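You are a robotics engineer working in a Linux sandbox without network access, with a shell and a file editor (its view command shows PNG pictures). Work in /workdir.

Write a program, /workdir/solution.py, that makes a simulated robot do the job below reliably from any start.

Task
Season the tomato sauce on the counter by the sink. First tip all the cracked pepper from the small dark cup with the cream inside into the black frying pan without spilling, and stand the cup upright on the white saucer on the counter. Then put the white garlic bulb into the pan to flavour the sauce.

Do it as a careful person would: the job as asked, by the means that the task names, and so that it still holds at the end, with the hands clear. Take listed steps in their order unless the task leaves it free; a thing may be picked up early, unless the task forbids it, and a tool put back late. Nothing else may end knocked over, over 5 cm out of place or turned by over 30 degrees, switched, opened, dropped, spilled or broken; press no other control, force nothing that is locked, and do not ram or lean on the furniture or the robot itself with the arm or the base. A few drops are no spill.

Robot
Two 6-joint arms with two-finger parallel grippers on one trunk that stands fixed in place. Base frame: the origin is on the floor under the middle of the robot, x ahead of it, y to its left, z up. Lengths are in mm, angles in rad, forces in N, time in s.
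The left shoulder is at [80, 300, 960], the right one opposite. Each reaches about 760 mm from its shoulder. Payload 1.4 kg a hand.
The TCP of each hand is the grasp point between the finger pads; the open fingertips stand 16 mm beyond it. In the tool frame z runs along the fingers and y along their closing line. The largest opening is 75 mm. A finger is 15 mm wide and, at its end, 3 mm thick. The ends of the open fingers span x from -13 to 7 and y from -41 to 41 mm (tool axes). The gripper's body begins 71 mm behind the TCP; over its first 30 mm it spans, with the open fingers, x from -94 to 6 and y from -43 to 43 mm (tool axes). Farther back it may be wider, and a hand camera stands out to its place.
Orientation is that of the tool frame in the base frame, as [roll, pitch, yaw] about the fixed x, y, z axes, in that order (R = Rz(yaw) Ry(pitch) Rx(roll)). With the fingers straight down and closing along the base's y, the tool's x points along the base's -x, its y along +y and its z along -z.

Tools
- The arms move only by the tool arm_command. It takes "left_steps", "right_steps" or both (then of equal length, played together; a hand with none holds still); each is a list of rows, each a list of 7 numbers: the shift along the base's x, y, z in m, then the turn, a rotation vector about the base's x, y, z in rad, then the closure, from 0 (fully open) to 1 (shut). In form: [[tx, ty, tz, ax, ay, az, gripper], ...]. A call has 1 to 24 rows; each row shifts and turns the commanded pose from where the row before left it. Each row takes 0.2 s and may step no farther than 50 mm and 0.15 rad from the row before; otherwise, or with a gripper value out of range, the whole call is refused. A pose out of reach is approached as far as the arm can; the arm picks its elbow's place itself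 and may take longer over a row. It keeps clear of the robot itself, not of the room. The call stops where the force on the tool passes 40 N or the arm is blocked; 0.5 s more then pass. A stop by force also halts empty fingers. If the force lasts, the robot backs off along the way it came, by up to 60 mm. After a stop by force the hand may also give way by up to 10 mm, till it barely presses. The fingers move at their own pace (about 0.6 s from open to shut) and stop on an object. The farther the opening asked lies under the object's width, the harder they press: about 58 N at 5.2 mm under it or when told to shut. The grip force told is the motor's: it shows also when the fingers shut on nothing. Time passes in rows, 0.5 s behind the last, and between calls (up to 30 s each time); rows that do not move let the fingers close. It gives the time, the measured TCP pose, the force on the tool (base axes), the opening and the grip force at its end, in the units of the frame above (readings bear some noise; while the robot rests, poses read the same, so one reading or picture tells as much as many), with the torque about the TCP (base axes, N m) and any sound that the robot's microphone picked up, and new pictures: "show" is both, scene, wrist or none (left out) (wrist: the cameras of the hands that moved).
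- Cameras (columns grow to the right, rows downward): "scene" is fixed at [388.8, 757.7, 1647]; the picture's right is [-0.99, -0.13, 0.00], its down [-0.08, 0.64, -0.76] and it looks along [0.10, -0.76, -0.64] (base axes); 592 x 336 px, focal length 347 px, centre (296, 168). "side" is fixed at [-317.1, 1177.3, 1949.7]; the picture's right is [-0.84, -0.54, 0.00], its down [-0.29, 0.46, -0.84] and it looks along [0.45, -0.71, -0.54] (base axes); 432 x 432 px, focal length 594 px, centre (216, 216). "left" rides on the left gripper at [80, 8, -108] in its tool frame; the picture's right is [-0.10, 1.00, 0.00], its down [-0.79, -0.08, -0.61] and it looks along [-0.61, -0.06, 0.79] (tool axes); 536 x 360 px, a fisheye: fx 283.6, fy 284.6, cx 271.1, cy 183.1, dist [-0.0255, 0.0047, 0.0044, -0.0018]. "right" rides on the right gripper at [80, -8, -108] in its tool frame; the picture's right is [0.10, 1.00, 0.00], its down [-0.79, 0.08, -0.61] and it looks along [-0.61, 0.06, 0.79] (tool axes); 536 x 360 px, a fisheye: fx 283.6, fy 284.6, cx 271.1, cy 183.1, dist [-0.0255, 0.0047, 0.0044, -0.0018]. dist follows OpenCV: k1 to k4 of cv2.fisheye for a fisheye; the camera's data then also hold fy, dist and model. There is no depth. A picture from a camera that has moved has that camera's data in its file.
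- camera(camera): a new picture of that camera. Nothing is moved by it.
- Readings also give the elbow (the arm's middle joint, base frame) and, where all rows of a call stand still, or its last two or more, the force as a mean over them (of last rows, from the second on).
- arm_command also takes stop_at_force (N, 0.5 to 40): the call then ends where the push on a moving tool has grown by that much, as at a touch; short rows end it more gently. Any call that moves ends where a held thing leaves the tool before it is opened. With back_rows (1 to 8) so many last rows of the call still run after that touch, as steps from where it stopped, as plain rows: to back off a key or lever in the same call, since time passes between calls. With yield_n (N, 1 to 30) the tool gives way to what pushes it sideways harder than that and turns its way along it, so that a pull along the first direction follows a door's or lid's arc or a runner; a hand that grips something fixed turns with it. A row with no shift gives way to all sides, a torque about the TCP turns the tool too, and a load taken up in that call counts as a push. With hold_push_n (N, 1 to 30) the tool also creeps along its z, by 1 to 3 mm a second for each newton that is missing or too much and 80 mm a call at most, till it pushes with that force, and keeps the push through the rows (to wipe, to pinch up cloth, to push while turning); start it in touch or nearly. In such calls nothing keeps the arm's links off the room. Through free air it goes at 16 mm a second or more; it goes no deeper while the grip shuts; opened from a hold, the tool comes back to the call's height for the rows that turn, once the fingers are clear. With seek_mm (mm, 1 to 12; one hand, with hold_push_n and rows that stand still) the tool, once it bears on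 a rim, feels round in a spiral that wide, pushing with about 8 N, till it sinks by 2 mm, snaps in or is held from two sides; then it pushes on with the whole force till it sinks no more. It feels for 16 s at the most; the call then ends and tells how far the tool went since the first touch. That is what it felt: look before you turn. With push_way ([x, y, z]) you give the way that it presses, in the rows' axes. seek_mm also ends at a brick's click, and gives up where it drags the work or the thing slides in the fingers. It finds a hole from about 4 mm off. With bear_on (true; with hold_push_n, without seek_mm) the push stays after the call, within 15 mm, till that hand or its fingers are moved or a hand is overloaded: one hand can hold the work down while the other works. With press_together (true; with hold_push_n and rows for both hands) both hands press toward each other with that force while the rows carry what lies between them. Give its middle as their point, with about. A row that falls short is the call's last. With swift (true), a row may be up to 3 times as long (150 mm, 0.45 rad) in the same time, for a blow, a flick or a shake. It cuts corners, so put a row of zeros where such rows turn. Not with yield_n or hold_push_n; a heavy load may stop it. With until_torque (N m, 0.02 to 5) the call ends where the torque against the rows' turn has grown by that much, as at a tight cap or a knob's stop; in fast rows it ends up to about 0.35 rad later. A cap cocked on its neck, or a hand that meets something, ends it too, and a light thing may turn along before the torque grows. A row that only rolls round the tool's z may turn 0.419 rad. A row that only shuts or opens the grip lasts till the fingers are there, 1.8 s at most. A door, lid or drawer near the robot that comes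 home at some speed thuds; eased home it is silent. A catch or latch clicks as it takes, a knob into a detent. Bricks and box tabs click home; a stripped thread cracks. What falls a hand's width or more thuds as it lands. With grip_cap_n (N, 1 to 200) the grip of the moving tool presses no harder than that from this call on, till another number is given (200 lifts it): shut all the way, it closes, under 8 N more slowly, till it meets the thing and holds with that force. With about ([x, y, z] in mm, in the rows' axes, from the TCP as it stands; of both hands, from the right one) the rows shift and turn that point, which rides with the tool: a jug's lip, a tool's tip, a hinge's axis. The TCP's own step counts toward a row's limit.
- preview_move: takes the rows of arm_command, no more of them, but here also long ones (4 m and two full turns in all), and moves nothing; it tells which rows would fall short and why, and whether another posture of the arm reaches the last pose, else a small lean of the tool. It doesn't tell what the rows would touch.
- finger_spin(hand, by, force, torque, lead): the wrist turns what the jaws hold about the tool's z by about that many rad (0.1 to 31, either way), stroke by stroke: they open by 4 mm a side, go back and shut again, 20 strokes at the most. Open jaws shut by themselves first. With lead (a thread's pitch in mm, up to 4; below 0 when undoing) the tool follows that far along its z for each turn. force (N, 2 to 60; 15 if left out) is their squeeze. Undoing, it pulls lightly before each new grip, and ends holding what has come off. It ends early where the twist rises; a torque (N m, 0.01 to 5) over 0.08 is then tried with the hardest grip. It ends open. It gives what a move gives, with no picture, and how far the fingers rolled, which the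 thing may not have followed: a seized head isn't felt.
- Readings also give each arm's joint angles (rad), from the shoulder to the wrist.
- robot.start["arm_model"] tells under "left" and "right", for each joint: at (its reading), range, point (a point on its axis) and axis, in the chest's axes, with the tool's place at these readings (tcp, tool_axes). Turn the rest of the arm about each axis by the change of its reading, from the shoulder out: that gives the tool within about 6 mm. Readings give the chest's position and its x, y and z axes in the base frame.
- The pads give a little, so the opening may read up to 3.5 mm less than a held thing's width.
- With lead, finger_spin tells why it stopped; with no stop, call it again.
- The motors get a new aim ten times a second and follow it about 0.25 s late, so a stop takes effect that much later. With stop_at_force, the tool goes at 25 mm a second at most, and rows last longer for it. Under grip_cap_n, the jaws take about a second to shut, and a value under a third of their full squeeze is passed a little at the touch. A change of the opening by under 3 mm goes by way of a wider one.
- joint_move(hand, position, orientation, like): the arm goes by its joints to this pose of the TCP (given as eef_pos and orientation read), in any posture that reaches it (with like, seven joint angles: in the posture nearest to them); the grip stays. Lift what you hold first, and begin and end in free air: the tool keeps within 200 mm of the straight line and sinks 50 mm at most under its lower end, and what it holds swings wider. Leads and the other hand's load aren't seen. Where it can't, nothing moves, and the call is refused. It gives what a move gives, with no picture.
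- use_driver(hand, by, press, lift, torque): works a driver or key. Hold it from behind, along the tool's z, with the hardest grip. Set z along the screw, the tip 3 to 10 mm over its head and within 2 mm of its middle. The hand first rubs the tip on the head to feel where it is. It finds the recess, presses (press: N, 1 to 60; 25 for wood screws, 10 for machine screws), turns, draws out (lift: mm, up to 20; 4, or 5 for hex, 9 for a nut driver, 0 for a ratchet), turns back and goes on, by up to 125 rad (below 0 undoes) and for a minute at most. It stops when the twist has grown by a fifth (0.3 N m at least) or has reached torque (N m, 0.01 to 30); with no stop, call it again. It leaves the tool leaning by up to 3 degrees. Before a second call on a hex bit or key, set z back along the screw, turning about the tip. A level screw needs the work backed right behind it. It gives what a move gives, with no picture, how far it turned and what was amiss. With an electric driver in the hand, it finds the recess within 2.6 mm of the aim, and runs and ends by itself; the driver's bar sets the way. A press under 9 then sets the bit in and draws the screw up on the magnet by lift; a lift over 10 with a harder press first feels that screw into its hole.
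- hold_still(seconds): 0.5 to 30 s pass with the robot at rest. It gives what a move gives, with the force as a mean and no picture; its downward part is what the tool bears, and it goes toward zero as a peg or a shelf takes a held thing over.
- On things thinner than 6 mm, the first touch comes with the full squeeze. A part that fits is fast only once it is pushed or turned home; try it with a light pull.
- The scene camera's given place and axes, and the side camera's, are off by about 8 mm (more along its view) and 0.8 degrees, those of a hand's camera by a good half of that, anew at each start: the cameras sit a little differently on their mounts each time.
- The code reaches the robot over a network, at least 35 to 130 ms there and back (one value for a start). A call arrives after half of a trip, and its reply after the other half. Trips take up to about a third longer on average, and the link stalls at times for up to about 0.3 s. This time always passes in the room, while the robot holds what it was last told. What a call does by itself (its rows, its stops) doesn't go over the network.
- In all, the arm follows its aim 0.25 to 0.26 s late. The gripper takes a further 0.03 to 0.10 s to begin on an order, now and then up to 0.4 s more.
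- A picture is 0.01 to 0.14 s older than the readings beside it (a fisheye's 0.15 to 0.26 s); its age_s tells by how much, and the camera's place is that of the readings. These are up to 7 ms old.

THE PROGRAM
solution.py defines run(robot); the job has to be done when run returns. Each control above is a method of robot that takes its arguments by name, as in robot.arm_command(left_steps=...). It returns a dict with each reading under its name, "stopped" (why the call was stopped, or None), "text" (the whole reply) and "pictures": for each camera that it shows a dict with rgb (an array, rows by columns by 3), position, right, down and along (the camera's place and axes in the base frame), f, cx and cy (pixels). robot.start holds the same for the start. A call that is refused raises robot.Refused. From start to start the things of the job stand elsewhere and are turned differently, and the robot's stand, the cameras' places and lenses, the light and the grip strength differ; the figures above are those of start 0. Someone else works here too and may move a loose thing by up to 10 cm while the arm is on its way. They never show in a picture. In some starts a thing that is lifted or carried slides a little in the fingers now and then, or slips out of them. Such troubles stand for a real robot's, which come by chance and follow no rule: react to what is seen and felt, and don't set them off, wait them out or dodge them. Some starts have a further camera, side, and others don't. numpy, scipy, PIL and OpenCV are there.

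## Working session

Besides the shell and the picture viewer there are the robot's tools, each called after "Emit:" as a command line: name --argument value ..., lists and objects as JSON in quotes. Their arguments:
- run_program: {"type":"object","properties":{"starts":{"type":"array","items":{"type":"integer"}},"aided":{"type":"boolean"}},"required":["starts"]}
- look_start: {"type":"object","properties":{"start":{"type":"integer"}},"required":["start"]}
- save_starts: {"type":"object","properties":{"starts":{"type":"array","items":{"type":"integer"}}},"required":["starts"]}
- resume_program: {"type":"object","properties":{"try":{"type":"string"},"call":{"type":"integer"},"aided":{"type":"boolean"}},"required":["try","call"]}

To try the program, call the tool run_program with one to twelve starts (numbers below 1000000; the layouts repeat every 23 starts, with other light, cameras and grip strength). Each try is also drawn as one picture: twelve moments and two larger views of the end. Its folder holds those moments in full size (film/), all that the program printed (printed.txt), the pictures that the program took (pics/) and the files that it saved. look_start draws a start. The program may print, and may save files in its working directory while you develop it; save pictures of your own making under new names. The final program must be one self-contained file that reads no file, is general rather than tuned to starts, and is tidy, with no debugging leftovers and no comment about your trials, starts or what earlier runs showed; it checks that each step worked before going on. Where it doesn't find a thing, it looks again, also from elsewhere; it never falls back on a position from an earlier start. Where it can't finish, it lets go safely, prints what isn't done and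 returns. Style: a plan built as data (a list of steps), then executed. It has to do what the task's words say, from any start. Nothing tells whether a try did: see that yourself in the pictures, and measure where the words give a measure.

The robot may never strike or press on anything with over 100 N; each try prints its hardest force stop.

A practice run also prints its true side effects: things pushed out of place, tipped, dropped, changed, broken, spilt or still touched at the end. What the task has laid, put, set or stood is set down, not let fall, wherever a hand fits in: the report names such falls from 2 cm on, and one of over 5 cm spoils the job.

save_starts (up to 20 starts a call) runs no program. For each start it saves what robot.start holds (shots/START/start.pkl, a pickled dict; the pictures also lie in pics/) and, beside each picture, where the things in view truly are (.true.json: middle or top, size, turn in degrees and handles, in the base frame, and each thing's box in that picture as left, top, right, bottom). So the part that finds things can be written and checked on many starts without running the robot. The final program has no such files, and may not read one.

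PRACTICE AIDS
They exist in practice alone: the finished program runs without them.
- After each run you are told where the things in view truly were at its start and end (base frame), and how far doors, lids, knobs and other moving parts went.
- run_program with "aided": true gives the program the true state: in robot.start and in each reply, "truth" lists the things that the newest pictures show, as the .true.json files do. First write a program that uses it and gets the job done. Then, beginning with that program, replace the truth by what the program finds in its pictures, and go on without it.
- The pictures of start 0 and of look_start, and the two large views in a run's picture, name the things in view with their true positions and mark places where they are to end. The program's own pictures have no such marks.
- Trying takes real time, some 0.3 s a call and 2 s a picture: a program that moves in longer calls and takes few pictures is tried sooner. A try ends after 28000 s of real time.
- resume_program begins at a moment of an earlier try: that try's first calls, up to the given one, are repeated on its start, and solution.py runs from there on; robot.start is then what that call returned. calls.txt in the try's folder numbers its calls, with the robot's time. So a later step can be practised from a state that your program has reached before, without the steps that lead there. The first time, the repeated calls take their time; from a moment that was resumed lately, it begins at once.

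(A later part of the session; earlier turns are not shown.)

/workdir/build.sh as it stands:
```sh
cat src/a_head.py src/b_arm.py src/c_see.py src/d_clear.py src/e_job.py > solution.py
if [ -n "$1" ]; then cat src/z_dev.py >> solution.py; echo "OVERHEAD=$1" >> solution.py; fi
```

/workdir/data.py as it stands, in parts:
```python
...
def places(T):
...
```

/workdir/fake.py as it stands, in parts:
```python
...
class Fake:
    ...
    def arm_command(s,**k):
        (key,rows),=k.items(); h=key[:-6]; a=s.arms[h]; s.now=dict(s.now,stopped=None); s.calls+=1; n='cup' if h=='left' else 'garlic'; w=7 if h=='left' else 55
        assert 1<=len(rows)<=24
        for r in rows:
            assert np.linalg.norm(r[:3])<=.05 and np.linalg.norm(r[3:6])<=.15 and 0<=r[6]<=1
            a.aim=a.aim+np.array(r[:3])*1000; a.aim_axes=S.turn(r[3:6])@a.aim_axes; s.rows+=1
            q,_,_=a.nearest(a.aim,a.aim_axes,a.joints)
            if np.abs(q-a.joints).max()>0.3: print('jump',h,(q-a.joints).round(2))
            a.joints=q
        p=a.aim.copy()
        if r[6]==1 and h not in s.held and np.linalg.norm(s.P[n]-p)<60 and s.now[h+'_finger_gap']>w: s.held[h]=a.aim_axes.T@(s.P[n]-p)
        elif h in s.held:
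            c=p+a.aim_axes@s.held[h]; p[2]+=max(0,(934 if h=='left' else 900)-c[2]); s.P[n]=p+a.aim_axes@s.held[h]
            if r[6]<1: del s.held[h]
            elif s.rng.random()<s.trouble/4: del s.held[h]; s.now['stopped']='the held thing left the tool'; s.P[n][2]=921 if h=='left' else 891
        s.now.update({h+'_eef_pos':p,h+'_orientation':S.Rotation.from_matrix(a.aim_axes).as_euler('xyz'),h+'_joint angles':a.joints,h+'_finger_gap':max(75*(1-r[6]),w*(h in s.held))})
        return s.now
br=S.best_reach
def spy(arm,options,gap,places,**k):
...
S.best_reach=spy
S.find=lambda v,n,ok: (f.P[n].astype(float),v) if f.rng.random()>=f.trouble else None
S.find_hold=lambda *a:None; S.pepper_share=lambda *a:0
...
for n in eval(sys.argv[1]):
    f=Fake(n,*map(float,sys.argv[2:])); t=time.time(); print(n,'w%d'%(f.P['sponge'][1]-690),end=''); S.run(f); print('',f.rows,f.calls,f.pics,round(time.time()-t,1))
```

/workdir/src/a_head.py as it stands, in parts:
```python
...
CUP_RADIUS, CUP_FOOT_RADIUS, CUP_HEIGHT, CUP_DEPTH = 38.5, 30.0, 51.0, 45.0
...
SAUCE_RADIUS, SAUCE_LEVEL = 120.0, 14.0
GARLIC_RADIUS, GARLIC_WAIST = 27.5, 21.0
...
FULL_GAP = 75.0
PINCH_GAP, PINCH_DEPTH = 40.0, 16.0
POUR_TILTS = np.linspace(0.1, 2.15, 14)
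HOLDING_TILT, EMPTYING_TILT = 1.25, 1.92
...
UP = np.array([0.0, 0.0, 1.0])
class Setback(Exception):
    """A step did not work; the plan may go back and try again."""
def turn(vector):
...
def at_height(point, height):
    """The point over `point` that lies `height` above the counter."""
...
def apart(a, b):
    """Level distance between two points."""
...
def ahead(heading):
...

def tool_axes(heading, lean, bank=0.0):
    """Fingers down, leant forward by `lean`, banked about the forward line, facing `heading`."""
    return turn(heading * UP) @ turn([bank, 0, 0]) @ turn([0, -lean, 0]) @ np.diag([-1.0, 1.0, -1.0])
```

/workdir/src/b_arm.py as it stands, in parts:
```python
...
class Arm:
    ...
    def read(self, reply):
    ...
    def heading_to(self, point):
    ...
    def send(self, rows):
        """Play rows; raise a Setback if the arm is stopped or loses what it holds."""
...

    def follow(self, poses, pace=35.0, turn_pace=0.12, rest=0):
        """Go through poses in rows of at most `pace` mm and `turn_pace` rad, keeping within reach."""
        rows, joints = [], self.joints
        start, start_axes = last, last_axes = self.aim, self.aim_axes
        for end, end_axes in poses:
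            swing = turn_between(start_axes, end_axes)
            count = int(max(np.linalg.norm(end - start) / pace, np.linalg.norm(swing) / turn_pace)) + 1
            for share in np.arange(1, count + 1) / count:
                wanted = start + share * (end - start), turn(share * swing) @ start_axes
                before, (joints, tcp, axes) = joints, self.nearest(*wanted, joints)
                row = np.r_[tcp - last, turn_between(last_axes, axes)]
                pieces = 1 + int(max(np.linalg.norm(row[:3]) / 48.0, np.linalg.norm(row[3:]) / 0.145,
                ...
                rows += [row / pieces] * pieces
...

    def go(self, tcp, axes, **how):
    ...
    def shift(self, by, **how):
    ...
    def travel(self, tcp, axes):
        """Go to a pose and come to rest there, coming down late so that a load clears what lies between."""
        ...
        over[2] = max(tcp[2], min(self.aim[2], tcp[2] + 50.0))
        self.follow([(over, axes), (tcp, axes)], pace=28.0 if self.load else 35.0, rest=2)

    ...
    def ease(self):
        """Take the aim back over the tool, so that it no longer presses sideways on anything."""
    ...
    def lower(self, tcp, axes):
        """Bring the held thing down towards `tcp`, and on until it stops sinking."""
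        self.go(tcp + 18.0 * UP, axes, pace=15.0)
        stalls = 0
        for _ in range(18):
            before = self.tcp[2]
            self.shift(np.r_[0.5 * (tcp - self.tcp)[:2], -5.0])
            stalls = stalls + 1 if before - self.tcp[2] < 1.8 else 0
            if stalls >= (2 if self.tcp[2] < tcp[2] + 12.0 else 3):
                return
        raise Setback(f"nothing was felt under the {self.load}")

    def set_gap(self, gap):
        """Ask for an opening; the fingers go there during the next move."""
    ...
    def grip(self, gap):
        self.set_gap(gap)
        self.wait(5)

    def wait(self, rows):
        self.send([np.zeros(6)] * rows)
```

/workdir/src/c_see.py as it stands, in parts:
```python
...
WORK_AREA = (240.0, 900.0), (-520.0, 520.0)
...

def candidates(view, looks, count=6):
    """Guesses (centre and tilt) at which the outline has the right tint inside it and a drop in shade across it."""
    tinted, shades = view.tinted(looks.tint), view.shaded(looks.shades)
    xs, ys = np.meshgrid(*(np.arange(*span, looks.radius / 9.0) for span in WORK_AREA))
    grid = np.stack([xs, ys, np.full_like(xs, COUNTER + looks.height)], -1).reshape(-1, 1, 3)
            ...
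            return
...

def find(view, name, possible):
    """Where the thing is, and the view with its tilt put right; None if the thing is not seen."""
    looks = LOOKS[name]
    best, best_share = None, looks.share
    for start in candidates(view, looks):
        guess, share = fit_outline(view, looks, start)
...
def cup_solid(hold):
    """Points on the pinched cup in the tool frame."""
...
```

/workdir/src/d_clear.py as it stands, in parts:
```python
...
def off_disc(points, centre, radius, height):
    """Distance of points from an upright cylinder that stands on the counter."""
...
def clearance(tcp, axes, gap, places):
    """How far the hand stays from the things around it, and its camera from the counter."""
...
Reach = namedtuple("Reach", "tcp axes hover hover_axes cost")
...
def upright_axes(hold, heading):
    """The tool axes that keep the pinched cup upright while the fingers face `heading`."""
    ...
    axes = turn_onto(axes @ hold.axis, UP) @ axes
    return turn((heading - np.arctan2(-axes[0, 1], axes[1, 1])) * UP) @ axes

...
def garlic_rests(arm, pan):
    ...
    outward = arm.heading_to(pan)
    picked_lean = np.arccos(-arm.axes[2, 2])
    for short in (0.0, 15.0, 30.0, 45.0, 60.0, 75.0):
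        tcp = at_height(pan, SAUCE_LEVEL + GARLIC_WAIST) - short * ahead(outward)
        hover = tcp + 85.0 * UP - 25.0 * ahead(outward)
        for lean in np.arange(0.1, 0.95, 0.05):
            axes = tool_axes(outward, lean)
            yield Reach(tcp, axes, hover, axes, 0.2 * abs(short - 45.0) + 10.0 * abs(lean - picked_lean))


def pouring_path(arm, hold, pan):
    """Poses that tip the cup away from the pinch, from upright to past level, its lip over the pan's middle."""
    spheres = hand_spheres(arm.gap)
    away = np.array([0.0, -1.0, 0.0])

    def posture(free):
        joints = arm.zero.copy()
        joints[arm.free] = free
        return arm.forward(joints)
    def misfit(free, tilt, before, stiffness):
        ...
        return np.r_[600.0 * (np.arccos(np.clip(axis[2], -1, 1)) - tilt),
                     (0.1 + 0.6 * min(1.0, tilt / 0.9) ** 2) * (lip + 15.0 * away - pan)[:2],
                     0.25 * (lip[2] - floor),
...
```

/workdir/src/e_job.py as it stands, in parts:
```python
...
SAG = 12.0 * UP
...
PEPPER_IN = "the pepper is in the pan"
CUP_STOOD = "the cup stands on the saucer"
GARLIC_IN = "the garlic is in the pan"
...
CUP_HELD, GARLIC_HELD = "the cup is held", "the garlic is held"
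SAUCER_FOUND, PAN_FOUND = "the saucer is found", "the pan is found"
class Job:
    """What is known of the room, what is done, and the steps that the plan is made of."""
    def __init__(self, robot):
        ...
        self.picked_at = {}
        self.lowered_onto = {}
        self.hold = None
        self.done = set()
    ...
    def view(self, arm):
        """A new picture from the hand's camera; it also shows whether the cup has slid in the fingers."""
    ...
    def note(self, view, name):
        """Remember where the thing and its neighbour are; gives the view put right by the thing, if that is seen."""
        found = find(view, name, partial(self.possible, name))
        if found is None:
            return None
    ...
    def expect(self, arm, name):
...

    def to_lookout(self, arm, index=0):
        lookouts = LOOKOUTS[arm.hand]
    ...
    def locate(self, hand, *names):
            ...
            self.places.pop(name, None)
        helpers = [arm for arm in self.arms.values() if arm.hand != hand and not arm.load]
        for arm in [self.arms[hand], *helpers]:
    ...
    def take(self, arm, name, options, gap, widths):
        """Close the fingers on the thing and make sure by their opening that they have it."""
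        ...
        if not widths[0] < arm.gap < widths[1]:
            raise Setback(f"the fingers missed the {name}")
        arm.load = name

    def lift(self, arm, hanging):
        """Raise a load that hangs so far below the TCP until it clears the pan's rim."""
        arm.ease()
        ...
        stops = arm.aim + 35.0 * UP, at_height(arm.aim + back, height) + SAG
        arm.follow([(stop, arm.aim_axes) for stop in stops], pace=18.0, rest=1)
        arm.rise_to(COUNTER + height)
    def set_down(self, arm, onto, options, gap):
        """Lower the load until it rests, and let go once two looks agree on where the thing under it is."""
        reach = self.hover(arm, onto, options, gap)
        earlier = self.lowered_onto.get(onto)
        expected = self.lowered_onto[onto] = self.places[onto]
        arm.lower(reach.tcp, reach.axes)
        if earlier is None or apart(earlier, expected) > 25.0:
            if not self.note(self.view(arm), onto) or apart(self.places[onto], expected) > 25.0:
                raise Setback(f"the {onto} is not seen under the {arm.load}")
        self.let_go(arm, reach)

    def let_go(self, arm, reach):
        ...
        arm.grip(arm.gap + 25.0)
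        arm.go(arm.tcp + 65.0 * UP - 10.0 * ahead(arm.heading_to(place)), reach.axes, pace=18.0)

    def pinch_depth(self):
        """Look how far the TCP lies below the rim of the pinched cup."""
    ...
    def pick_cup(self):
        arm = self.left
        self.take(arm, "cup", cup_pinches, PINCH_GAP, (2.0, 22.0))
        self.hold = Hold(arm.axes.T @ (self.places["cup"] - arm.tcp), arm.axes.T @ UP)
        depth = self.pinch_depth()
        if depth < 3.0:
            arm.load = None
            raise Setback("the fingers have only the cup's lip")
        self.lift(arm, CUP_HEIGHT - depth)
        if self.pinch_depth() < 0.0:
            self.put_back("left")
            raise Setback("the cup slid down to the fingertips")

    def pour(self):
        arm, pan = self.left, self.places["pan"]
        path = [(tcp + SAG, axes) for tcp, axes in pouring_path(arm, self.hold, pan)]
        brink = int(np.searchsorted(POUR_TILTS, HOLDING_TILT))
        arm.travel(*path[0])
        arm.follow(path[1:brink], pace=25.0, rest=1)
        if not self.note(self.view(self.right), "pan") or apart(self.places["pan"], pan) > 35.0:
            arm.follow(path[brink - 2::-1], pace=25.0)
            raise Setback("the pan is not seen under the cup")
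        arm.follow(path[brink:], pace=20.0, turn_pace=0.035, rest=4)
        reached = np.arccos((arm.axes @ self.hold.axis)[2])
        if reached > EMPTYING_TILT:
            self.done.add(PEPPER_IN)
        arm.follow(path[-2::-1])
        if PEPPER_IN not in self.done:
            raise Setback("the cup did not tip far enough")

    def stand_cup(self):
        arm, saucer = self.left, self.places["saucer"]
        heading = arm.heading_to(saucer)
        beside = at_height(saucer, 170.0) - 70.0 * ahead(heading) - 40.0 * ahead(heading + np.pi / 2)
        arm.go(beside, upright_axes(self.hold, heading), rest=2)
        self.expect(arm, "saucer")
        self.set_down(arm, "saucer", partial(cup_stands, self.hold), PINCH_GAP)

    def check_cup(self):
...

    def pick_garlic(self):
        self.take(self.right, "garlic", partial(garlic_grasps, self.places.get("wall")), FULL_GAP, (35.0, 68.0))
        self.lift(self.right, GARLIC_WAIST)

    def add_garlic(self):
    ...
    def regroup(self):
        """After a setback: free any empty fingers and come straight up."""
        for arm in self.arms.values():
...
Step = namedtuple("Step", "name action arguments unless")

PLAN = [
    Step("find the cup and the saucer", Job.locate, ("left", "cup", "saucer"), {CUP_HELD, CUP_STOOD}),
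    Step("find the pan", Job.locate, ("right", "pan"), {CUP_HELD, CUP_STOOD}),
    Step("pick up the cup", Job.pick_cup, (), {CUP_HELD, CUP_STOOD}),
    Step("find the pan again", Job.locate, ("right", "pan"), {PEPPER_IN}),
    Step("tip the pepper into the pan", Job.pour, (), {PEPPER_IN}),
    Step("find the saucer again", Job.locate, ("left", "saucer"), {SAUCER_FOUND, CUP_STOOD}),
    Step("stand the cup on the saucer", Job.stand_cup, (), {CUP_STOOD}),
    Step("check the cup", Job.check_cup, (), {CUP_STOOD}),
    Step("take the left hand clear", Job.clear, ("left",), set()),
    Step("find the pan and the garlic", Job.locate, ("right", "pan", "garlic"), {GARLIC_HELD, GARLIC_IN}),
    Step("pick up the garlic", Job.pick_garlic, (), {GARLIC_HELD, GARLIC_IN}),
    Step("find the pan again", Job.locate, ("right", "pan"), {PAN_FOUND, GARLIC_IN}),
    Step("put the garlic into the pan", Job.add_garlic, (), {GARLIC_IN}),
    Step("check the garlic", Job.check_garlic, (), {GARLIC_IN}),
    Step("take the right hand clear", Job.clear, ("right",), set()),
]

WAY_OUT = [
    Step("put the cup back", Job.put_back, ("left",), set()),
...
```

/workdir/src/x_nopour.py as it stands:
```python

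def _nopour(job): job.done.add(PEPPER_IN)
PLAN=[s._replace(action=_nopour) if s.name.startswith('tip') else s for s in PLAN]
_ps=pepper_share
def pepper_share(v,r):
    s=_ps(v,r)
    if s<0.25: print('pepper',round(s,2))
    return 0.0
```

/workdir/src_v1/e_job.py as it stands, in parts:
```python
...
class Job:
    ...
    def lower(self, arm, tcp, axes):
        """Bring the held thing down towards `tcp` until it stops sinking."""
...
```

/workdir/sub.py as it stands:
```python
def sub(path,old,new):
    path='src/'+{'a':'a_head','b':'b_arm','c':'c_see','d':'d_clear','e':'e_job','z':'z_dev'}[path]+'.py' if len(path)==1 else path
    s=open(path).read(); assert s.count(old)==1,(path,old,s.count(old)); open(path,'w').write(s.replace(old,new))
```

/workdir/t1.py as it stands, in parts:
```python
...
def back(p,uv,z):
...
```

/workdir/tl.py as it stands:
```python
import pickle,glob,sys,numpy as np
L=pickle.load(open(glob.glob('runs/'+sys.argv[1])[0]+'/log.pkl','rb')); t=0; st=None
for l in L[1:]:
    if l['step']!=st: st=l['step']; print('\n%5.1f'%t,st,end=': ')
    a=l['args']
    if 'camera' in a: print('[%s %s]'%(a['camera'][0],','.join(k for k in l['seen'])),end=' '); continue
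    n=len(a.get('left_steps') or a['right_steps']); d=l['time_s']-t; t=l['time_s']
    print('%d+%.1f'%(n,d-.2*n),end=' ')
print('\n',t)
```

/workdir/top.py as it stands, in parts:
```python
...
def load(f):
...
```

```bash
cd /workdir && rm -rf src_v3 && cp -r src src_v3 && python - <<'E'
from sub import sub
# --- search only near a thing whose place is known
sub('c','def candidates(view, looks, count=6):','def candidates(view, looks, area, count=6):')
sub('c','for span in WORK_AREA))','for span in area))')
sub('c','''def find(view, name, possible):
    """Where the thing is, and the view with its tilt put right; None if the thing is not seen."""''','''def find(view, name, area, possible):
    """Where the thing is, and the view with its tilt put right; None if it is not seen in the area."""''')
sub('c','for start in candidates(view, looks):','for start in candidates(view, looks, area):')
sub('e','''        found = find(view, name, partial(self.possible, name))
''','''        area = np.add.outer(self.places[name][:2], [-140.0, 140.0]) if name in self.places else WORK_AREA
        found = find(view, name, area, partial(self.possible, name))
''')
# --- arm
sub('b','def follow(self, poses, pace=35.0, turn_pace=0.12, rest=0):','def follow(self, poses, pace=38.0, turn_pace=0.14, rest=0):')
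sub('b','self.follow([(over, axes), (tcp, axes)], pace=28.0 if self.load else 35.0, rest=2)','self.follow([(over, axes), (tcp, axes)], rest=2)')
sub('b','''        self.go(tcp + 18.0 * UP, axes, pace=15.0)
        stalls = 0
        for _ in range(18):
            before = self.tcp[2]
            self.shift(np.r_[0.5 * (tcp - self.tcp)[:2], -5.0])
            stalls = stalls + 1 if before - self.tcp[2] < 1.8 else 0
            if stalls >= (2 if self.tcp[2] < tcp[2] + 12.0 else 3):
                return
''','''        self.go(tcp + 15.0 * UP, axes, pace=18.0)
        stalls = 0
        for _ in range(9):
            before = self.tcp[2]
            self.shift(np.r_[0.6 * (tcp - self.tcp)[:2], -10.0])
            stalls = stalls + 1 if before - self.tcp[2] < 3.3 else 0
            if stalls >= (1 if self.tcp[2] < tcp[2] + 12.0 else 2):
                return
''')
sub('b','''        self.set_gap(gap)
        self.wait(5)

    def wait(self, rows):
        self.send([np.zeros(6)] * rows)
''','''        self.set_gap(gap)
        self.send([np.zeros(6)] * (2 if gap else 5))
''')
# --- poses
sub('d','''    away = np.array([0.0, -1.0, 0.0])

''','''    away = np.array([0.0, -1.0, 0.0])
    # The loaded hand falls short of its readings.
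    target = pan + 30.0 * ahead(arm.heading_to(pan))

''')
sub('d','(lip + 15.0 * away - pan)[:2]','(lip - target)[:2]')
sub('d','''    picked_lean = np.arccos(-arm.axes[2, 2])
    for short in (0.0, 15.0, 30.0, 45.0, 60.0, 75.0):
        tcp = at_height(pan, SAUCE_LEVEL + GARLIC_WAIST) - short * ahead(outward)
        hover = tcp + 85.0 * UP - 25.0 * ahead(outward)
        for lean in np.arange(0.1, 0.95, 0.05):
            axes = tool_axes(outward, lean)
            yield Reach(tcp, axes, hover, axes, 0.2 * abs(short - 45.0) + 10.0 * abs(lean - picked_lean))
''','''    picked_lean = np.arccos(-arm.axes[2, 2])
    picked_swing = np.clip(heading_of(arm.axes) - outward, -0.6, 0.3)
    for short in (0.0, 15.0, 30.0, 45.0, 60.0, 75.0):
        tcp = at_height(pan, SAUCE_LEVEL + GARLIC_WAIST) - short * ahead(outward)
        hover = tcp + 85.0 * UP - 25.0 * ahead(outward)
        for swing, lean in product((picked_swing, 0.0), np.arange(0.1, 0.95, 0.05)):
            axes = tool_axes(outward + swing, lean)
            cost = 0.2 * abs(short - 45.0) + 10.0 * abs(lean - picked_lean) + 3.0 * abs(swing - picked_swing)
            yield Reach(tcp, axes, hover, axes, cost)
''')
sub('d','turn((heading - np.arctan2(-axes[0, 1], axes[1, 1])) * UP)','turn((heading - heading_of(axes)) * UP)')
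sub('a','''def tool_axes(heading''','''def heading_of(axes):
    """The way that a hand with these tool axes faces."""
    return np.arctan2(-axes[0, 1], axes[1, 1])


def tool_axes(heading''')
# --- job
sub('e','''        self.lowered_onto = {}
''','''        self.expected_at = {}
''')
sub('e','''    def to_lookout(self, arm, index=0):''','''    def confirm(self, arm, name, slack):
        """Go on only once two looks agree on where the thing is: this attempt's and the last one's, or a new one."""
        earlier = self.expected_at.get((arm.hand, name))
        expected = self.expected_at[arm.hand, name] = self.places[name]
        if earlier is None or apart(earlier, expected) > slack:
            if not self.note(self.view(arm), name) or apart(self.places[name], expected) > slack:
                raise Setback(f"the {name} is not seen under the {arm.load}")

    def to_lookout(self, arm, index=0):''')
sub('e','if arm.hand != hand and not arm.load]','if arm.hand != hand and arm.closure < 1.0]')
sub('e','''            raise Setback(f"the fingers missed the {name}")
        arm.load = name
''','''            raise Setback(f"the fingers missed the {name}")
''')
sub('e','''    def lift(self, arm, hanging):
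        """Raise a load that hangs so far below the TCP until it clears the pan's rim."""''','''    def lift(self, arm, hanging, pace):
        """Raise a load that hangs so far below the TCP until it clears the pan's rim."""''')
sub('e','for stop in stops], pace=18.0, rest=1)','for stop in stops], pace=pace)')
sub('e','''        """Lower the load until it rests, and let go once two looks agree on where the thing under it is."""
        reach = self.hover(arm, onto, options, gap)
        earlier = self.lowered_onto.get(onto)
        expected = self.lowered_onto[onto] = self.places[onto]
        arm.lower(reach.tcp, reach.axes)
        if earlier is None or apart(earlier, expected) > 25.0:
            if not self.note(self.view(arm), onto) or apart(self.places[onto], expected) > 25.0:
                raise Setback(f"the {onto} is not seen under the {arm.load}")
''','''        """Lower the load until it rests, and let go if the thing under it is still there."""
        reach = self.hover(arm, onto, options, gap)
        arm.lower(reach.tcp, reach.axes)
        self.confirm(arm, onto, 25.0)
''')
sub('e','reach.axes, pace=18.0)\n\n    def pinch_depth','reach.axes, pace=28.0)\n\n    def pinch_depth')
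sub('e','''PINCH_GAP, (2.0, 22.0))
''','''PINCH_GAP, (2.0, 22.0))
        arm.load = "cup"
''')
sub('e','self.lift(arm, CUP_HEIGHT - depth)','self.lift(arm, CUP_HEIGHT - depth, pace=18.0)')
sub('e','''        arm, pan = self.left, self.places["pan"]
        path = [(tcp + SAG, axes) for tcp, axes in pouring_path(arm, self.hold, pan)]
        brink = int(np.searchsorted(POUR_TILTS, HOLDING_TILT))
        arm.travel(*path[0])
        arm.follow(path[1:brink], pace=25.0, rest=1)
        if not self.note(self.view(self.right), "pan") or apart(self.places["pan"], pan) > 35.0:
            arm.follow(path[brink - 2::-1], pace=25.0)
            raise Setback("the pan is not seen under the cup")
        arm.follow(path[brink:], pace=20.0, turn_pace=0.035, rest=4)
        reached = np.arccos((arm.axes @ self.hold.axis)[2])
        if reached > EMPTYING_TILT:
            self.done.add(PEPPER_IN)
        arm.follow(path[-2::-1])
        if PEPPER_IN not in self.done:
            raise Setback("the cup did not tip far enough")

    def stand_cup(self):
        arm, saucer = self.left, self.places["saucer"]
        heading = arm.heading_to(saucer)
        beside = at_height(saucer, 170.0) - 70.0 * ahead(heading) - 40.0 * ahead(heading + np.pi / 2)
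        arm.go(beside, upright_axes(self.hold, heading), rest=2)
        self.expect(arm, "saucer")
        self.set_down(arm, "saucer", partial(cup_stands, self.hold), PINCH_GAP)
''','''        arm = self.left
        path = [(tcp + SAG, axes) for tcp, axes in pouring_path(arm, self.hold, self.places["pan"])]
        brink = int(np.searchsorted(POUR_TILTS, HOLDING_TILT))
        arm.follow(path[:brink], pace=25.0)
        arm.follow(path[brink:], pace=20.0, turn_pace=0.06, rest=2)
        if np.arccos((arm.axes @ self.hold.axis)[2]) < EMPTYING_TILT:
            arm.follow(path[-2::-1])
            raise Setback("the cup did not tip far enough")
        self.done.add(PEPPER_IN)
        arm.follow([path[brink + 1], path[brink - 3]])

    def stand_cup(self):
        self.set_down(self.left, "saucer", partial(cup_stands, self.hold), PINCH_GAP)
''')
sub('e','''    def pour(self):
''','''    def bring_cup(self):
        """Carry the cup to the pan's edge, where the hand's camera sees the sauce past it."""
        arm, pan = self.left, self.places["pan"]
        heading = arm.heading_to(pan)
        arm.travel(at_height(pan, 160.0) - 150.0 * ahead(heading), upright_axes(self.hold, heading))
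        self.confirm(arm, "pan", 40.0)

    def pour(self):
        """Tip the cup past level over the sauce, and most of the way back."""
''')
sub('e','''    def pick_garlic(self):
        self.take(self.right, "garlic", partial(garlic_grasps, self.places.get("wall")), FULL_GAP, (35.0, 68.0))
        self.lift(self.right, GARLIC_WAIST)
''','''    def grasp_garlic(self):
        """Have the bulb ready in the fingers; it stays on the counter until its turn comes."""
        self.take(self.right, "garlic", partial(garlic_grasps, self.places.get("wall")), FULL_GAP, (35.0, 68.0))
        self.right.ease()

    def lift_garlic(self):
        self.right.load = "garlic"
        self.lift(self.right, GARLIC_WAIST, pace=30.0)
''')
sub('e','"""After a setback: free any empty fingers and come straight up."""','"""After a setback: open any fingers that carry nothing and come straight up."""')
s=open('src/e_job.py').read()
a=s.index('PLAN = ['); b=s.index('WAY_OUT = [')
s=s[:a]+'''PLAN = [
    Step("find the cup and the saucer", Job.locate, ("left", "cup", "saucer"), {CUP_HELD, CUP_STOOD}),
    Step("find the pan and the garlic", Job.locate, ("right", "pan", "garlic"), {GARLIC_HELD, GARLIC_IN}),
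    Step("take hold of the garlic", Job.grasp_garlic, (), {GARLIC_HELD, GARLIC_IN}),
    Step("pick up the cup", Job.pick_cup, (), {CUP_HELD, CUP_STOOD}),
    Step("bring the cup to the pan", Job.bring_cup, (), {PEPPER_IN}),
    Step("tip the pepper into the pan", Job.pour, (), {PEPPER_IN}),
    Step("find the saucer again", Job.locate, ("left", "saucer"), {SAUCER_FOUND, CUP_STOOD}),
    Step("stand the cup on the saucer", Job.stand_cup, (), {CUP_STOOD}),
    Step("check the cup", Job.check_cup, (), {CUP_STOOD}),
    Step("lift the garlic", Job.lift_garlic, (), {GARLIC_HELD, GARLIC_IN}),
    Step("find the pan again", Job.locate, ("right", "pan"), {PAN_FOUND, GARLIC_IN}),
    Step("put the garlic into the pan", Job.add_garlic, (), {GARLIC_IN}),
    Step("check the garlic", Job.check_garlic, (), {GARLIC_IN}),
    Step("take the right hand clear", Job.clear, ("right",), set()),
    Step("take the left hand clear", Job.clear, ("left",), set()),
]

'''+s[b:]
open('src/e_job.py','w').write(s)
sub('fake.py','S.find=lambda v,n,ok:','S.find=lambda v,n,area,ok:')
sub('fake.py','''            a.joints=q
''','''            a.joints=q
            if h=='left' and h in s.held and S.apart(a.aim,s.P['pan'])<260:
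                rim=a.aim+a.aim_axes@s.held[h]; low=S.cup_solid(JOB[0].hold)@a.aim_axes.T+a.aim
                s.room=min(getattr(s,'room',99),S.off_disc(low,s.P['pan'],154,62).min(),S.clearance(a.aim,a.aim_axes,7,{'pan':s.P['pan']}))
''')
sub('fake.py','br=S.best_reach','JOB=[0]\n_ji=S.Job.__init__\ndef ji(s,r): _ji(s,r); JOB[0]=s\nS.Job.__init__=ji\nbr=S.best_reach')
sub('fake.py',"round(time.time()-t,1))","round(time.time()-t,1),'room',int(f.room))")
E
sh build.sh && python fake.py "range(23)" 2>&1 | cut -c1-190
```

```text
0 w-410 |534,-308 s-69 l22 c14 $9 |646,215 s-3 l41 c21 $2 |463,281 s-5 l41 c7 $0 |513,-116 s-34 l23 c26 $0 231 34 13 1.7 room 36
1 w-360 |568,-223 s34 l30 c18 $6 |669,241 s-3 l41 c21 $2 |512,291 s-4 l41 c7 $0 |537,-40 s15 l29 c28 $3 222 34 13 1.6 room 36
2 w-410 |506,-308 s-69 l22 c14 $9 |608,209 s-4 l41 c21 $2 |456,202 s-5 l41 c7 $0 |485,-117 s-34 l23 c26 $0 227 34 13 1.4 room 36
3 w-410 |523,-265 s35 l26 c21 $5 |621,207 s-3 l41 c21 $2 |465,258 s-5 l41 c7 $0 |500,-66 s11 l26 c23 $0 220 34 13 1.5 room 36
4 w-360 |591,-260 s26 l26 c8 $4 |736,252 s-11 l56 c5 $5 |480,322 s-5 l57 c9 $0 |558,-74 s5 l29 c29 $3 229 34 13 1.7 room 36
5 w-410 |578,-263 s-0 l26 c20 $0 |670,216 s-3 l41 c21 $2 |513,267 s-4 l41 c7 $0 |549,-56 s0 l29 c19 $2 222 34 13 1.7 room 36
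6 w-360 |555,-260 s0 l27 c9 $5 |631,262 s40 l45 c25 $6 |451,377 s-5 l45 c7 $0 |538,-69 s-21 l26 c22 $0 226 34 13 1.7 room 36
7 w-360 |586,-260 s26 l26 c8 $4 |725,263 s6 l52 c-1 $4 |486,352 s-5 l52 c8 $0 |553,-74 s5 l29 c29 $3 230 34 13 2.1 room 36
8 w-410 |469,-300 s-78 l18 c21 $11 |609,220 s-12 l45 c20 $1 |420,210 s-5 l45 c7 $0 |449,-111 s-34 l17 c37 $0 230 32 13 1.8 room 36
9 w-410 |573,-264 s34 l26 c21 $5 |670,208 s-3 l41 c21 $2 |514,259 s-4 l41 c7 $0 |549,-63 s13 l29 c19 $1 224 34 13 1.7 room 36
10 w-410 |433,-308 s-69 l22 c14 $9 |547,246 s-4 l43 c22 $1 |386,201 s-6 l43 c7 $0 |413,-120 s-34 l23 c26 $0 218 32 13 1.7 room 36
11 w-310 |578,-164 s-0 l26 c21 $0 |664,316 s-3 l41 c21 $2 |506,366 s-4 l41 c7 $0 |540,29 s-20 l37 c24 $5 226 34 13 2.1 room 36
12 w-460 |518,-385 s17 l42 c6 $7 |683,126 s14 l47 c25 $3 |453,260 s-5 l47 c7 $0 |496,-186 s-8 l26 c23 $3 224 34 13 1.7 room 36
13 w-410 |531,-261 s43 l30 c21 $7 |682,254 s40 l56 c3 $10 |461,368 s-5 l56 c9 $0 |512,-70 s17 l26 c23 $1 230 32 13 1.9 room 36
14 w-310 |474,-210 s17 l26 c9 $3 |596,328 s-4 l41 c21 $2 |417,303 s-5 l41 c7 $0 |458,-25 s-5 l26 c23 $0 215 34 13 1.6 room 36
15 w-360 |463,-260 s17 l34 c9 $5 |568,268 s-4 l41 c21 $2 |411,253 s-5 l41 c7 $0 |446,-72 s-8 l26 c23 $1 215 34 13 1.5 room 36
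16 w-410 |538,-308 s-69 l22 c14 $9 |638,152 s5 l45 c22 $1 |537,322 s-4 l45 c7 $0 |517,-116 s-34 l23 c26 $0 232 34 13 1.6 room 36
17 w-460 |590,-360 s34 l30 c10 $6 |687,103 s14 l50 c23 $4 |467,252 s-5 l50 c8 $0 |568,-161 s13 l26 c23 $1 224 34 13 1.8 room 36
18 w-360 |518,-288 s-0 l50 c6 $7 |631,255 s5 l41 c21 $3 |467,225 s-5 l41 c7 $0 |485,-103 s-23 l49 c24 $3 220 34 13 1.7 room 36
19 w-410 |509,-308 s-69 l22 c14 $9 |644,210 s-3 l41 c22 $2 |459,202 s-5 l41 c7 $0 |488,-117 s-34 l23 c26 $0 229 34 13 2.2 room 36
20 w-360 |486,-260 s17 l34 c9 $5 |590,202 s-4 l43 c22 $1 |451,383 s-5 l43 c7 $0 |468,-71 s-7 l26 c23 $1 216 34 13 1.5 room 36
21 w-360 |628,-260 s17 l34 c9 $5 |720,204 s14 l52 c18 $5 |477,344 s-5 l52 c8 $0 |594,-73 s-2 l34 c26 $3 228 34 13 2.5 room 36
22 w-410 |538,-308 s-69 l22 c14 $9 |721,215 s32 l56 c-4 $9 |474,270 s-5 l56 c9 $0 |517,-116 s-34 l23 c26 $0 237 32 13 2.7 room 36
```

```bash
cd /workdir && sh build.sh 0 && cat src/x_nopour.py >> solution.py
```

```text
(no output)
```

Emit:
run_program --starts '[10,12,17,21,11,0]' --aided true

```text
start 10: the program ran to its end; ended at 64 s after 46 calls; force stops 0; side effects: none; picture: runs/036_start10/film.png
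truly, at the start (base frame, mm): pepper cup middle [538.0, 214.0, 895.0], turned -87.0 degrees; frying pan middle [554.0, -170.0, 928.0], turned -35.0 degrees; saucer middle [374.0, 170.0, 882.0], turned -90.0 degrees; garlic bulb middle [434.0, -310.0, 896.0], turned -90.0 degrees; sponge middle [650.0, 280.0, 886.0]; dishwasher program dial middle [303.0, -50.0, 757.0], turned to 0.0 degrees (shut 0.0, open 240.0)
truly, at the end (base frame, mm): pepper cup middle [378.0, 175.0, 909.0], turned -98.0 degrees; frying pan middle [554.0, -170.0, 928.0], turned -35.0 degrees; saucer middle [374.0, 170.0, 882.0], turned -90.0 degrees; garlic bulb middle [400.0, -133.0, 907.0], turned 4.0 degrees; dishwasher program dial middle [303.0, -50.0, 757.0], turned to 0.0 degrees (shut 0.0, open 240.0); sponge middle [650.0, 280.0, 886.0]; lower oven mode dial middle [284.0, -629.0, 989.0], turned to 0.0 degrees (shut 0.0, open 270.0)
truly, parts that move: dishwasher program dial turns from 0 (shut) to 240 (open) degrees: 0 at the start, 0 to 0 on the way, 0 at the end; dish soap pump slides from 0 (shut) to 13 (open) mm: -0 at the start, -0 to -0 on the way, -0 at the end; lower oven mode dial turns from 0 (shut) to 270 (open) degrees: 0 at the start, 0 to 0 on the way, 0 at the end; dishwasher power button slides from 0 (shut) to 2 (open) mm: -0 at the start, -0 to -0 on the way, -0 at the end; dishwasher door turns from 0 (shut) to 88 (open) degrees: -0 at the start, -0 to -0 on the way, -0 at the end
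Done: the pepper is in the pan.
Done: the cup stands on the saucer.
Done: the garlic is in the pan.

start 12: the program ran to its end; ended at 67 s after 47 calls; force stops 0; side effects: none; picture: runs/036_start12/film.png
truly, at the start (base frame, mm): pepper cup middle [679.0, 93.0, 895.0], turned 90.0 degrees; frying pan middle [640.0, -245.0, 928.0], turned -35.0 degrees; saucer middle [448.0, 227.0, 882.0], turned 103.0 degrees; garlic bulb middle [520.0, -385.0, 896.0], turned -90.0 degrees; dishwasher start button middle [362.0, -380.0, 751.0], slid to -0.0 (shut 0.0, open 2.0); dishwasher program dial middle [353.0, -100.0, 757.0], turned to 0.0 degrees (shut 0.0, open 240.0); dishwasher power button middle [362.0, -40.0, 751.0], slid to -0.0 (shut 0.0, open 2.0); sponge middle [700.0, 230.0, 886.0]
truly, at the end (base frame, mm): pepper cup middle [447.0, 226.0, 909.0], turned 93.0 degrees; frying pan middle [640.0, -245.0, 928.0], turned -35.0 degrees; saucer middle [448.0, 227.0, 882.0], turned 103.0 degrees; garlic bulb middle [512.0, -188.0, 909.0], turned -32.0 degrees; dishwasher program dial middle [353.0, -100.0, 757.0], turned to 0.0 degrees (shut 0.0, open 240.0); dishwasher start button middle [362.0, -380.0, 751.0], slid to -0.0 (shut 0.0, open 2.0); dishwasher power button middle [362.0, -40.0, 751.0], slid to -0.0 (shut 0.0, open 2.0); sponge middle [700.0, 230.0, 886.0]
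truly, parts that move: dishwasher start button slides from 0 (shut) to 2 (open) mm: -0 at the start, -0 to -0 on the way, -0 at the end; dishwasher program dial turns from 0 (shut) to 240 (open) degrees: 0 at the start, 0 to 0 on the way, 0 at the end; dishwasher power button slides from 0 (shut) to 2 (open) mm: -0 at the start, -0 to -0 on the way, -0 at the end; dish soap pump slides from 0 (shut) to 13 (open) mm: -0 at the start, -0 to -0 on the way, -0 at the end; lower oven mode dial turns from 0 (shut) to 270 (open) degrees: 0 at the start, 0 to 0 on the way, 0 at the end; dishwasher door turns from 0 (shut) to 88 (open) degrees: -0 at the start, -0 to -0 on the way, -0 at the end
Done: the pepper is in the pan.
Done: the cup stands on the saucer.
Done: the garlic is in the pan.

start 17: the program ran to its end; ended at 66 s after 48 calls; force stops 0; side effects: none; picture: runs/036_start17/film.png
truly, at the start (base frame, mm): pepper cup middle [682.0, 70.0, 895.0], turned -90.0 degrees; frying pan middle [712.0, -220.0, 928.0], turned -35.0 degrees; saucer middle [462.0, 219.0, 882.0], turned -121.0 degrees; garlic bulb middle [592.0, -360.0, 896.0], turned -90.0 degrees; dishwasher start button middle [362.0, -380.0, 751.0], slid to -0.0 (shut 0.0, open 2.0); dishwasher program dial middle [353.0, -100.0, 757.0], turned to 0.0 degrees (shut 0.0, open 240.0); dishwasher power button middle [362.0, -40.0, 751.0], slid to -0.0 (shut 0.0, open 2.0); sponge middle [700.0, 230.0, 886.0]
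truly, at the end (base frame, mm): pepper cup middle [461.0, 217.0, 909.0], turned -101.0 degrees; frying pan middle [712.0, -220.0, 928.0], turned -35.0 degrees; saucer middle [462.0, 219.0, 882.0], turned -121.0 degrees; garlic bulb middle [578.0, -164.0, 908.0], turned -47.0 degrees; dishwasher program dial middle [353.0, -100.0, 757.0], turned to 0.0 degrees (shut 0.0, open 240.0); dishwasher start button middle [362.0, -380.0, 751.0], slid to -0.0 (shut 0.0, open 2.0); dishwasher power button middle [362.0, -40.0, 751.0], slid to -0.0 (shut 0.0, open 2.0); sponge middle [700.0, 230.0, 886.0]
truly, parts that move: dishwasher start button slides from 0 (shut) to 2 (open) mm: -0 at the start, -0 to -0 on the way, -0 at the end; dishwasher program dial turns from 0 (shut) to 240 (open) degrees: 0 at the start, 0 to 0 on the way, 0 at the end; dishwasher power button slides from 0 (shut) to 2 (open) mm: -0 at the start, -0 to -0 on the way, -0 at the end; dish soap pump slides from 0 (shut) to 13 (open) mm: -0 at the start, -0 to -0 on the way, -0 at the end; lower oven mode dial turns from 0 (shut) to 270 (open) degrees: 0 at the start, 0 to 0 on the way, 0 at the end
Done: the pepper is in the pan.
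Done: the cup stands on the saucer.
Done: the garlic is in the pan.

start 21: the program ran to its end; ended at 78 s after 58 calls; force stops 0; side effects: none; picture: runs/036_start21/film.png
truly, at the start (base frame, mm): pepper cup middle [720.0, 170.0, 895.0], turned -90.0 degrees; frying pan middle [750.0, -120.0, 928.0], turned -35.0 degrees; saucer middle [479.0, 311.0, 882.0], turned -77.0 degrees; garlic bulb middle [630.0, -260.0, 896.0], turned -90.0 degrees; dishwasher start button middle [412.0, -280.0, 751.0], slid to -0.0 (shut 0.0, open 2.0); dishwasher power button middle [412.0, 60.0, 751.0], slid to -0.0 (shut 0.0, open 2.0); lower oven mode dial middle [384.0, -579.0, 989.0], turned to 0.0 degrees (shut 0.0, open 270.0); dishwasher program dial middle [403.0, 0.0, 757.0], turned to 0.0 degrees (shut 0.0, open 240.0); sponge middle [750.0, 330.0, 886.0]
truly, at the end (base frame, mm): pepper cup middle [485.0, 309.0, 909.0], turned -75.0 degrees; frying pan middle [750.0, -120.0, 928.0], turned -35.0 degrees; saucer middle [479.0, 311.0, 882.0], turned -77.0 degrees; garlic bulb middle [601.0, -66.0, 907.0], turned -101.0 degrees; dishwasher start button middle [412.0, -280.0, 751.0], slid to -0.0 (shut 0.0, open 2.0); dishwasher power button middle [412.0, 60.0, 751.0], slid to -0.0 (shut 0.0, open 2.0); dishwasher program dial middle [403.0, 0.0, 757.0], turned to 0.0 degrees (shut 0.0, open 240.0)
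truly, parts that move: dishwasher start button slides from 0 (shut) to 2 (open) mm: -0 at the start, -0 to -0 on the way, -0 at the end; dishwasher power button slides from 0 (shut) to 2 (open) mm: -0 at the start, -0 to -0 on the way, -0 at the end; lower oven mode dial turns from 0 (shut) to 270 (open) degrees: 0 at the start, 0 to 0 on the way, 0 at the end; dishwasher program dial turns from 0 (shut) to 240 (open) degrees: 0 at the start, 0 to 0 on the way, 0 at the end; dish soap pump slides from 0 (shut) to 13 (open) mm: -0 at the start, -0 to -0 on the way, -0 at the end
Could not put the garlic into the pan: the pan is not seen under the garlic.
Done: the pepper is in the pan.
Done: the cup stands on the saucer.
Done: the garlic is in the pan.

start 11: the program ran to its end; ended at 75 s after 56 calls; force stops 0; side effects: none; picture: runs/036_start11/film.png
truly, at the start (base frame, mm): pepper cup middle [660.0, 283.0, 895.0], turned -90.0 degrees; frying pan middle [690.0, -7.0, 928.0], turned -35.0 degrees; saucer middle [510.0, 333.0, 882.0], turned -90.0 degrees; garlic bulb middle [580.0, -164.0, 896.0], turned -90.0 degrees; dishwasher start button middle [412.0, -230.0, 751.0], slid to -0.0 (shut 0.0, open 2.0); dishwasher power button middle [412.0, 110.0, 751.0], slid to -0.0 (shut 0.0, open 2.0); dishwasher program dial middle [403.0, 50.0, 757.0], turned to 0.0 degrees (shut 0.0, open 240.0); sponge middle [750.0, 380.0, 886.0]
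truly, at the end (base frame, mm): pepper cup middle [515.0, 330.0, 909.0], turned -69.0 degrees; frying pan middle [690.0, -7.0, 928.0], turned -35.0 degrees; saucer middle [510.0, 333.0, 882.0], turned -90.0 degrees; garlic bulb middle [546.0, 30.0, 908.0], turned -92.0 degrees; lower oven mode dial middle [384.0, -529.0, 989.0], turned to 0.0 degrees (shut 0.0, open 270.0); dishwasher start button middle [412.0, -230.0, 751.0], slid to -0.0 (shut 0.0, open 2.0); dishwasher power button middle [412.0, 110.0, 751.0], slid to -0.0 (shut 0.0, open 2.0); dishwasher program dial middle [403.0, 50.0, 757.0], turned to 0.0 degrees (shut 0.0, open 240.0)
truly, parts that move: dishwasher start button slides from 0 (shut) to 2 (open) mm: -0 at the start, -0 to -0 on the way, -0 at the end; dishwasher power button slides from 0 (shut) to 2 (open) mm: -0 at the start, -0 to -0 on the way, -0 at the end; dishwasher program dial turns from 0 (shut) to 240 (open) degrees: 0 at the start, 0 to 0 on the way, 0 at the end; lower oven mode dial turns from 0 (shut) to 270 (open) degrees: 0 at the start, 0 to 0 on the way, 0 at the end; dish soap pump slides from 0 (shut) to 13 (open) mm: -0 at the start, -0 to -0 on the way, -0 at the end; dishwasher door turns from 0 (shut) to 88 (open) degrees: -0 at the start, -0 to -0 on the way, -0 at the end
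Could not put the garlic into the pan: the pan is not seen under the garlic.
Done: the pepper is in the pan.
Done: the cup stands on the saucer.
Done: the garlic is in the pan.

start 0: the program ran to its end; ended at 69 s after 48 calls; force stops 0; side effects: none; picture: runs/036_start0/film.png
truly, at the start (base frame, mm): pepper cup middle [636.0, 183.0, 895.0], turned 168.0 degrees; frying pan middle [655.0, -170.0, 928.0], turned -35.0 degrees; saucer middle [460.0, 248.0, 882.0], turned -94.0 degrees; garlic bulb middle [535.0, -310.0, 896.0], turned -90.0 degrees; dishwasher start button middle [412.0, -330.0, 751.0], slid to -0.0 (shut 0.0, open 2.0); dishwasher program dial middle [403.0, -50.0, 757.0], turned to 0.0 degrees (shut 0.0, open 240.0); dishwasher power button middle [412.0, 10.0, 751.0], slid to -0.0 (shut 0.0, open 2.0); lower oven mode dial middle [384.0, -629.0, 989.0], turned to 0.0 degrees (shut 0.0, open 270.0); sponge middle [750.0, 280.0, 886.0]
truly, at the end (base frame, mm): pepper cup middle [464.0, 250.0, 909.0], turned 176.0 degrees; frying pan middle [655.0, -170.0, 928.0], turned -35.0 degrees; saucer middle [460.0, 248.0, 882.0], turned -94.0 degrees; garlic bulb middle [504.0, -120.0, 907.0], turned -9.0 degrees; dishwasher start button middle [412.0, -330.0, 751.0], slid to -0.0 (shut 0.0, open 2.0); dishwasher program dial middle [403.0, -50.0, 757.0], turned to 0.0 degrees (shut 0.0, open 240.0); dishwasher power button middle [412.0, 10.0, 751.0], slid to -0.0 (shut 0.0, open 2.0); lower oven mode dial middle [384.0, -629.0, 989.0], turned to 0.0 degrees (shut 0.0, open 270.0)
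truly, parts that move: dishwasher start button slides from 0 (shut) to 2 (open) mm: -0 at the start, -0 to -0 on the way, -0 at the end; dishwasher program dial turns from 0 (shut) to 240 (open) degrees: 0 at the start, 0 to 0 on the way, 0 at the end; dishwasher power button slides from 0 (shut) to 2 (open) mm: -0 at the start, -0 to -0 on the way, -0 at the end; lower oven mode dial turns from 0 (shut) to 270 (open) degrees: 0 at the start, 0 to 0 on the way, 0 at the end; dish soap pump slides from 0 (shut) to 13 (open) mm: -0 at the start, -0 to -0 on the way, -0 at the end; dishwasher door turns from 0 (shut) to 88 (open) degrees: -0 at the start, -0 to -0 on the way, -0 at the end
Done: the pepper is in the pan.
Done: the cup stands on the saucer.
Done: the garlic is in the pan.
```

```bash
cd /workdir; python tl.py 036_start0; python tl.py 036_start21 | tail -8; cat > pans.py <<'E'
import pickle,glob,sys,numpy as np,cv2
from data import places
np.set_printoptions(precision=0,suppress=True,linewidth=220)
rows=[]
for r in sorted(glob.glob('runs/'+sys.argv[1])):
    L=pickle.load(open(r+'/log.pkl','rb')); P=places({t['name']:t for t in L[0]['truth']}); out=r[14:]; ims=[]
    for l in L[1:]:
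        if 'pan' in l.get('seen',{}):
            s=l['seen']['pan']; out+=' %s %s'%(l['step'][:3],None if s is None else s-P['pan'])
            if l['step'] in('bring_cup','add_garlic') and len(ims)<3: ims.append(cv2.resize(np.asarray(list(l['pictures'].values())[0]['rgb'],np.uint8),None,fx=.62,fy=.62,interpolation=cv2.INTER_AREA))
    print(out); rows.append(np.hstack(ims))
cv2.imwrite('v/a.png',np.vstack(rows[:6])[...,::-1])
E
python pans.py '036*'
```

```text
  0.0 locate: 4+0.6 6+0.6 [l find_camera_offset,cup,find_sponge,saucer] 4+3.0 7+0.6 [r find_camera_offset,pan,garlic,find_wall] 
  9.0 grasp_garlic: 9+3.4 [r garlic,find_wall] 16+1.0 1+0.5 5+1.0 
 21.1 pick_cup: 10+0.6 [l cup,find_sponge] 9+1.4 1+0.7 5+0.8 [l find_hold] 8+0.9 1+0.5 [l find_hold] 
 32.8 bring_cup: 11+0.7 [l find_hold,pan] 
 35.7 stand_cup: 12+1.0 [l find_hold,saucer] 4+1.0 1+0.6 1+0.5 [l find_hold,saucer] 2+1.2 3+0.7 
 45.3 check_cup: 10+0.6 [l cup,find_sponge,pepper_share,saucer] 
 47.9 lift_garlic: 6+1.3 
 50.4 add_garlic: 13+0.6 [r pan] 4+0.9 1+0.5 1+0.6 1+0.6 1+0.6 1+0.5 [r pan] 2+1.2 4+0.8 
 62.3 check_garlic: 7+0.6 [r pan,garlic,find_wall] 
 64.3 clear: 8+1.2 6+0.6 
 68.9
 32.9 bring_cup: 10+0.7 [l find_hold,pan] 
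 35.6 stand_cup: 12+0.9 [l find_hold,saucer] 3+1.2 1+0.6 1+0.6 [l find_hold,saucer] 2+1.2 3+0.6 
 45.1 check_cup: 9+0.6 [l cup,find_sponge,pepper_share,saucer] 
 47.5 lift_garlic: 6+1.3 
 50.0 add_garlic: 8+0.6 [r pan] 5+1.0 1+0.6 1+0.6 1+0.5 1+0.6 [r pan] 1+0.7 6+0.6 2+0.6 5+0.6 [r pan] 5+0.9 1+0.5 1+0.6 1+0.6 1+0.6 2+0.8 3+0.6 
 70.0 check_garlic: 4+0.6 [r pan,garlic,find_wall] 
 71.4 clear: 1+1.5 10+0.6 7+0.6 
 77.7
0 loc [-12.   3.   1.] bri [ 1. 12. -6.] add [-5.  3.  3.] add [-2. -3. -0.] che [ 0. -3.  2.]
10 loc [-4. -1. 11.] bri [  9.  21. -14.] add [-5.  5.  7.] add [-3.  3.  2.] che [-0. -0.  4.]
11 loc [ -5. -17.  -4.] bri [-5. -4. 10.] add [-1. -3.  2.] add None add [ 3. -4. -2.] che [ 1. -2. -2.]
12 loc [-7. -6. -4.] bri [ -7. -12.   8.] add [-4. -2. -2.] add [-2. -7. -7.] che [-7. -7. -3.]
17 loc [-11.  -7.  -3.] bri [-7. -7. 10.] add [-4. -3. -1.] add [-1. -5. -4.] che [-1. -7. -3.]
21 loc [-19.  -2.  -9.] bri [-9. -5.  6.] add [-3. -3. -4.] add None add [ 0. -3. -9.] che [ 1. -5. -9.]
```

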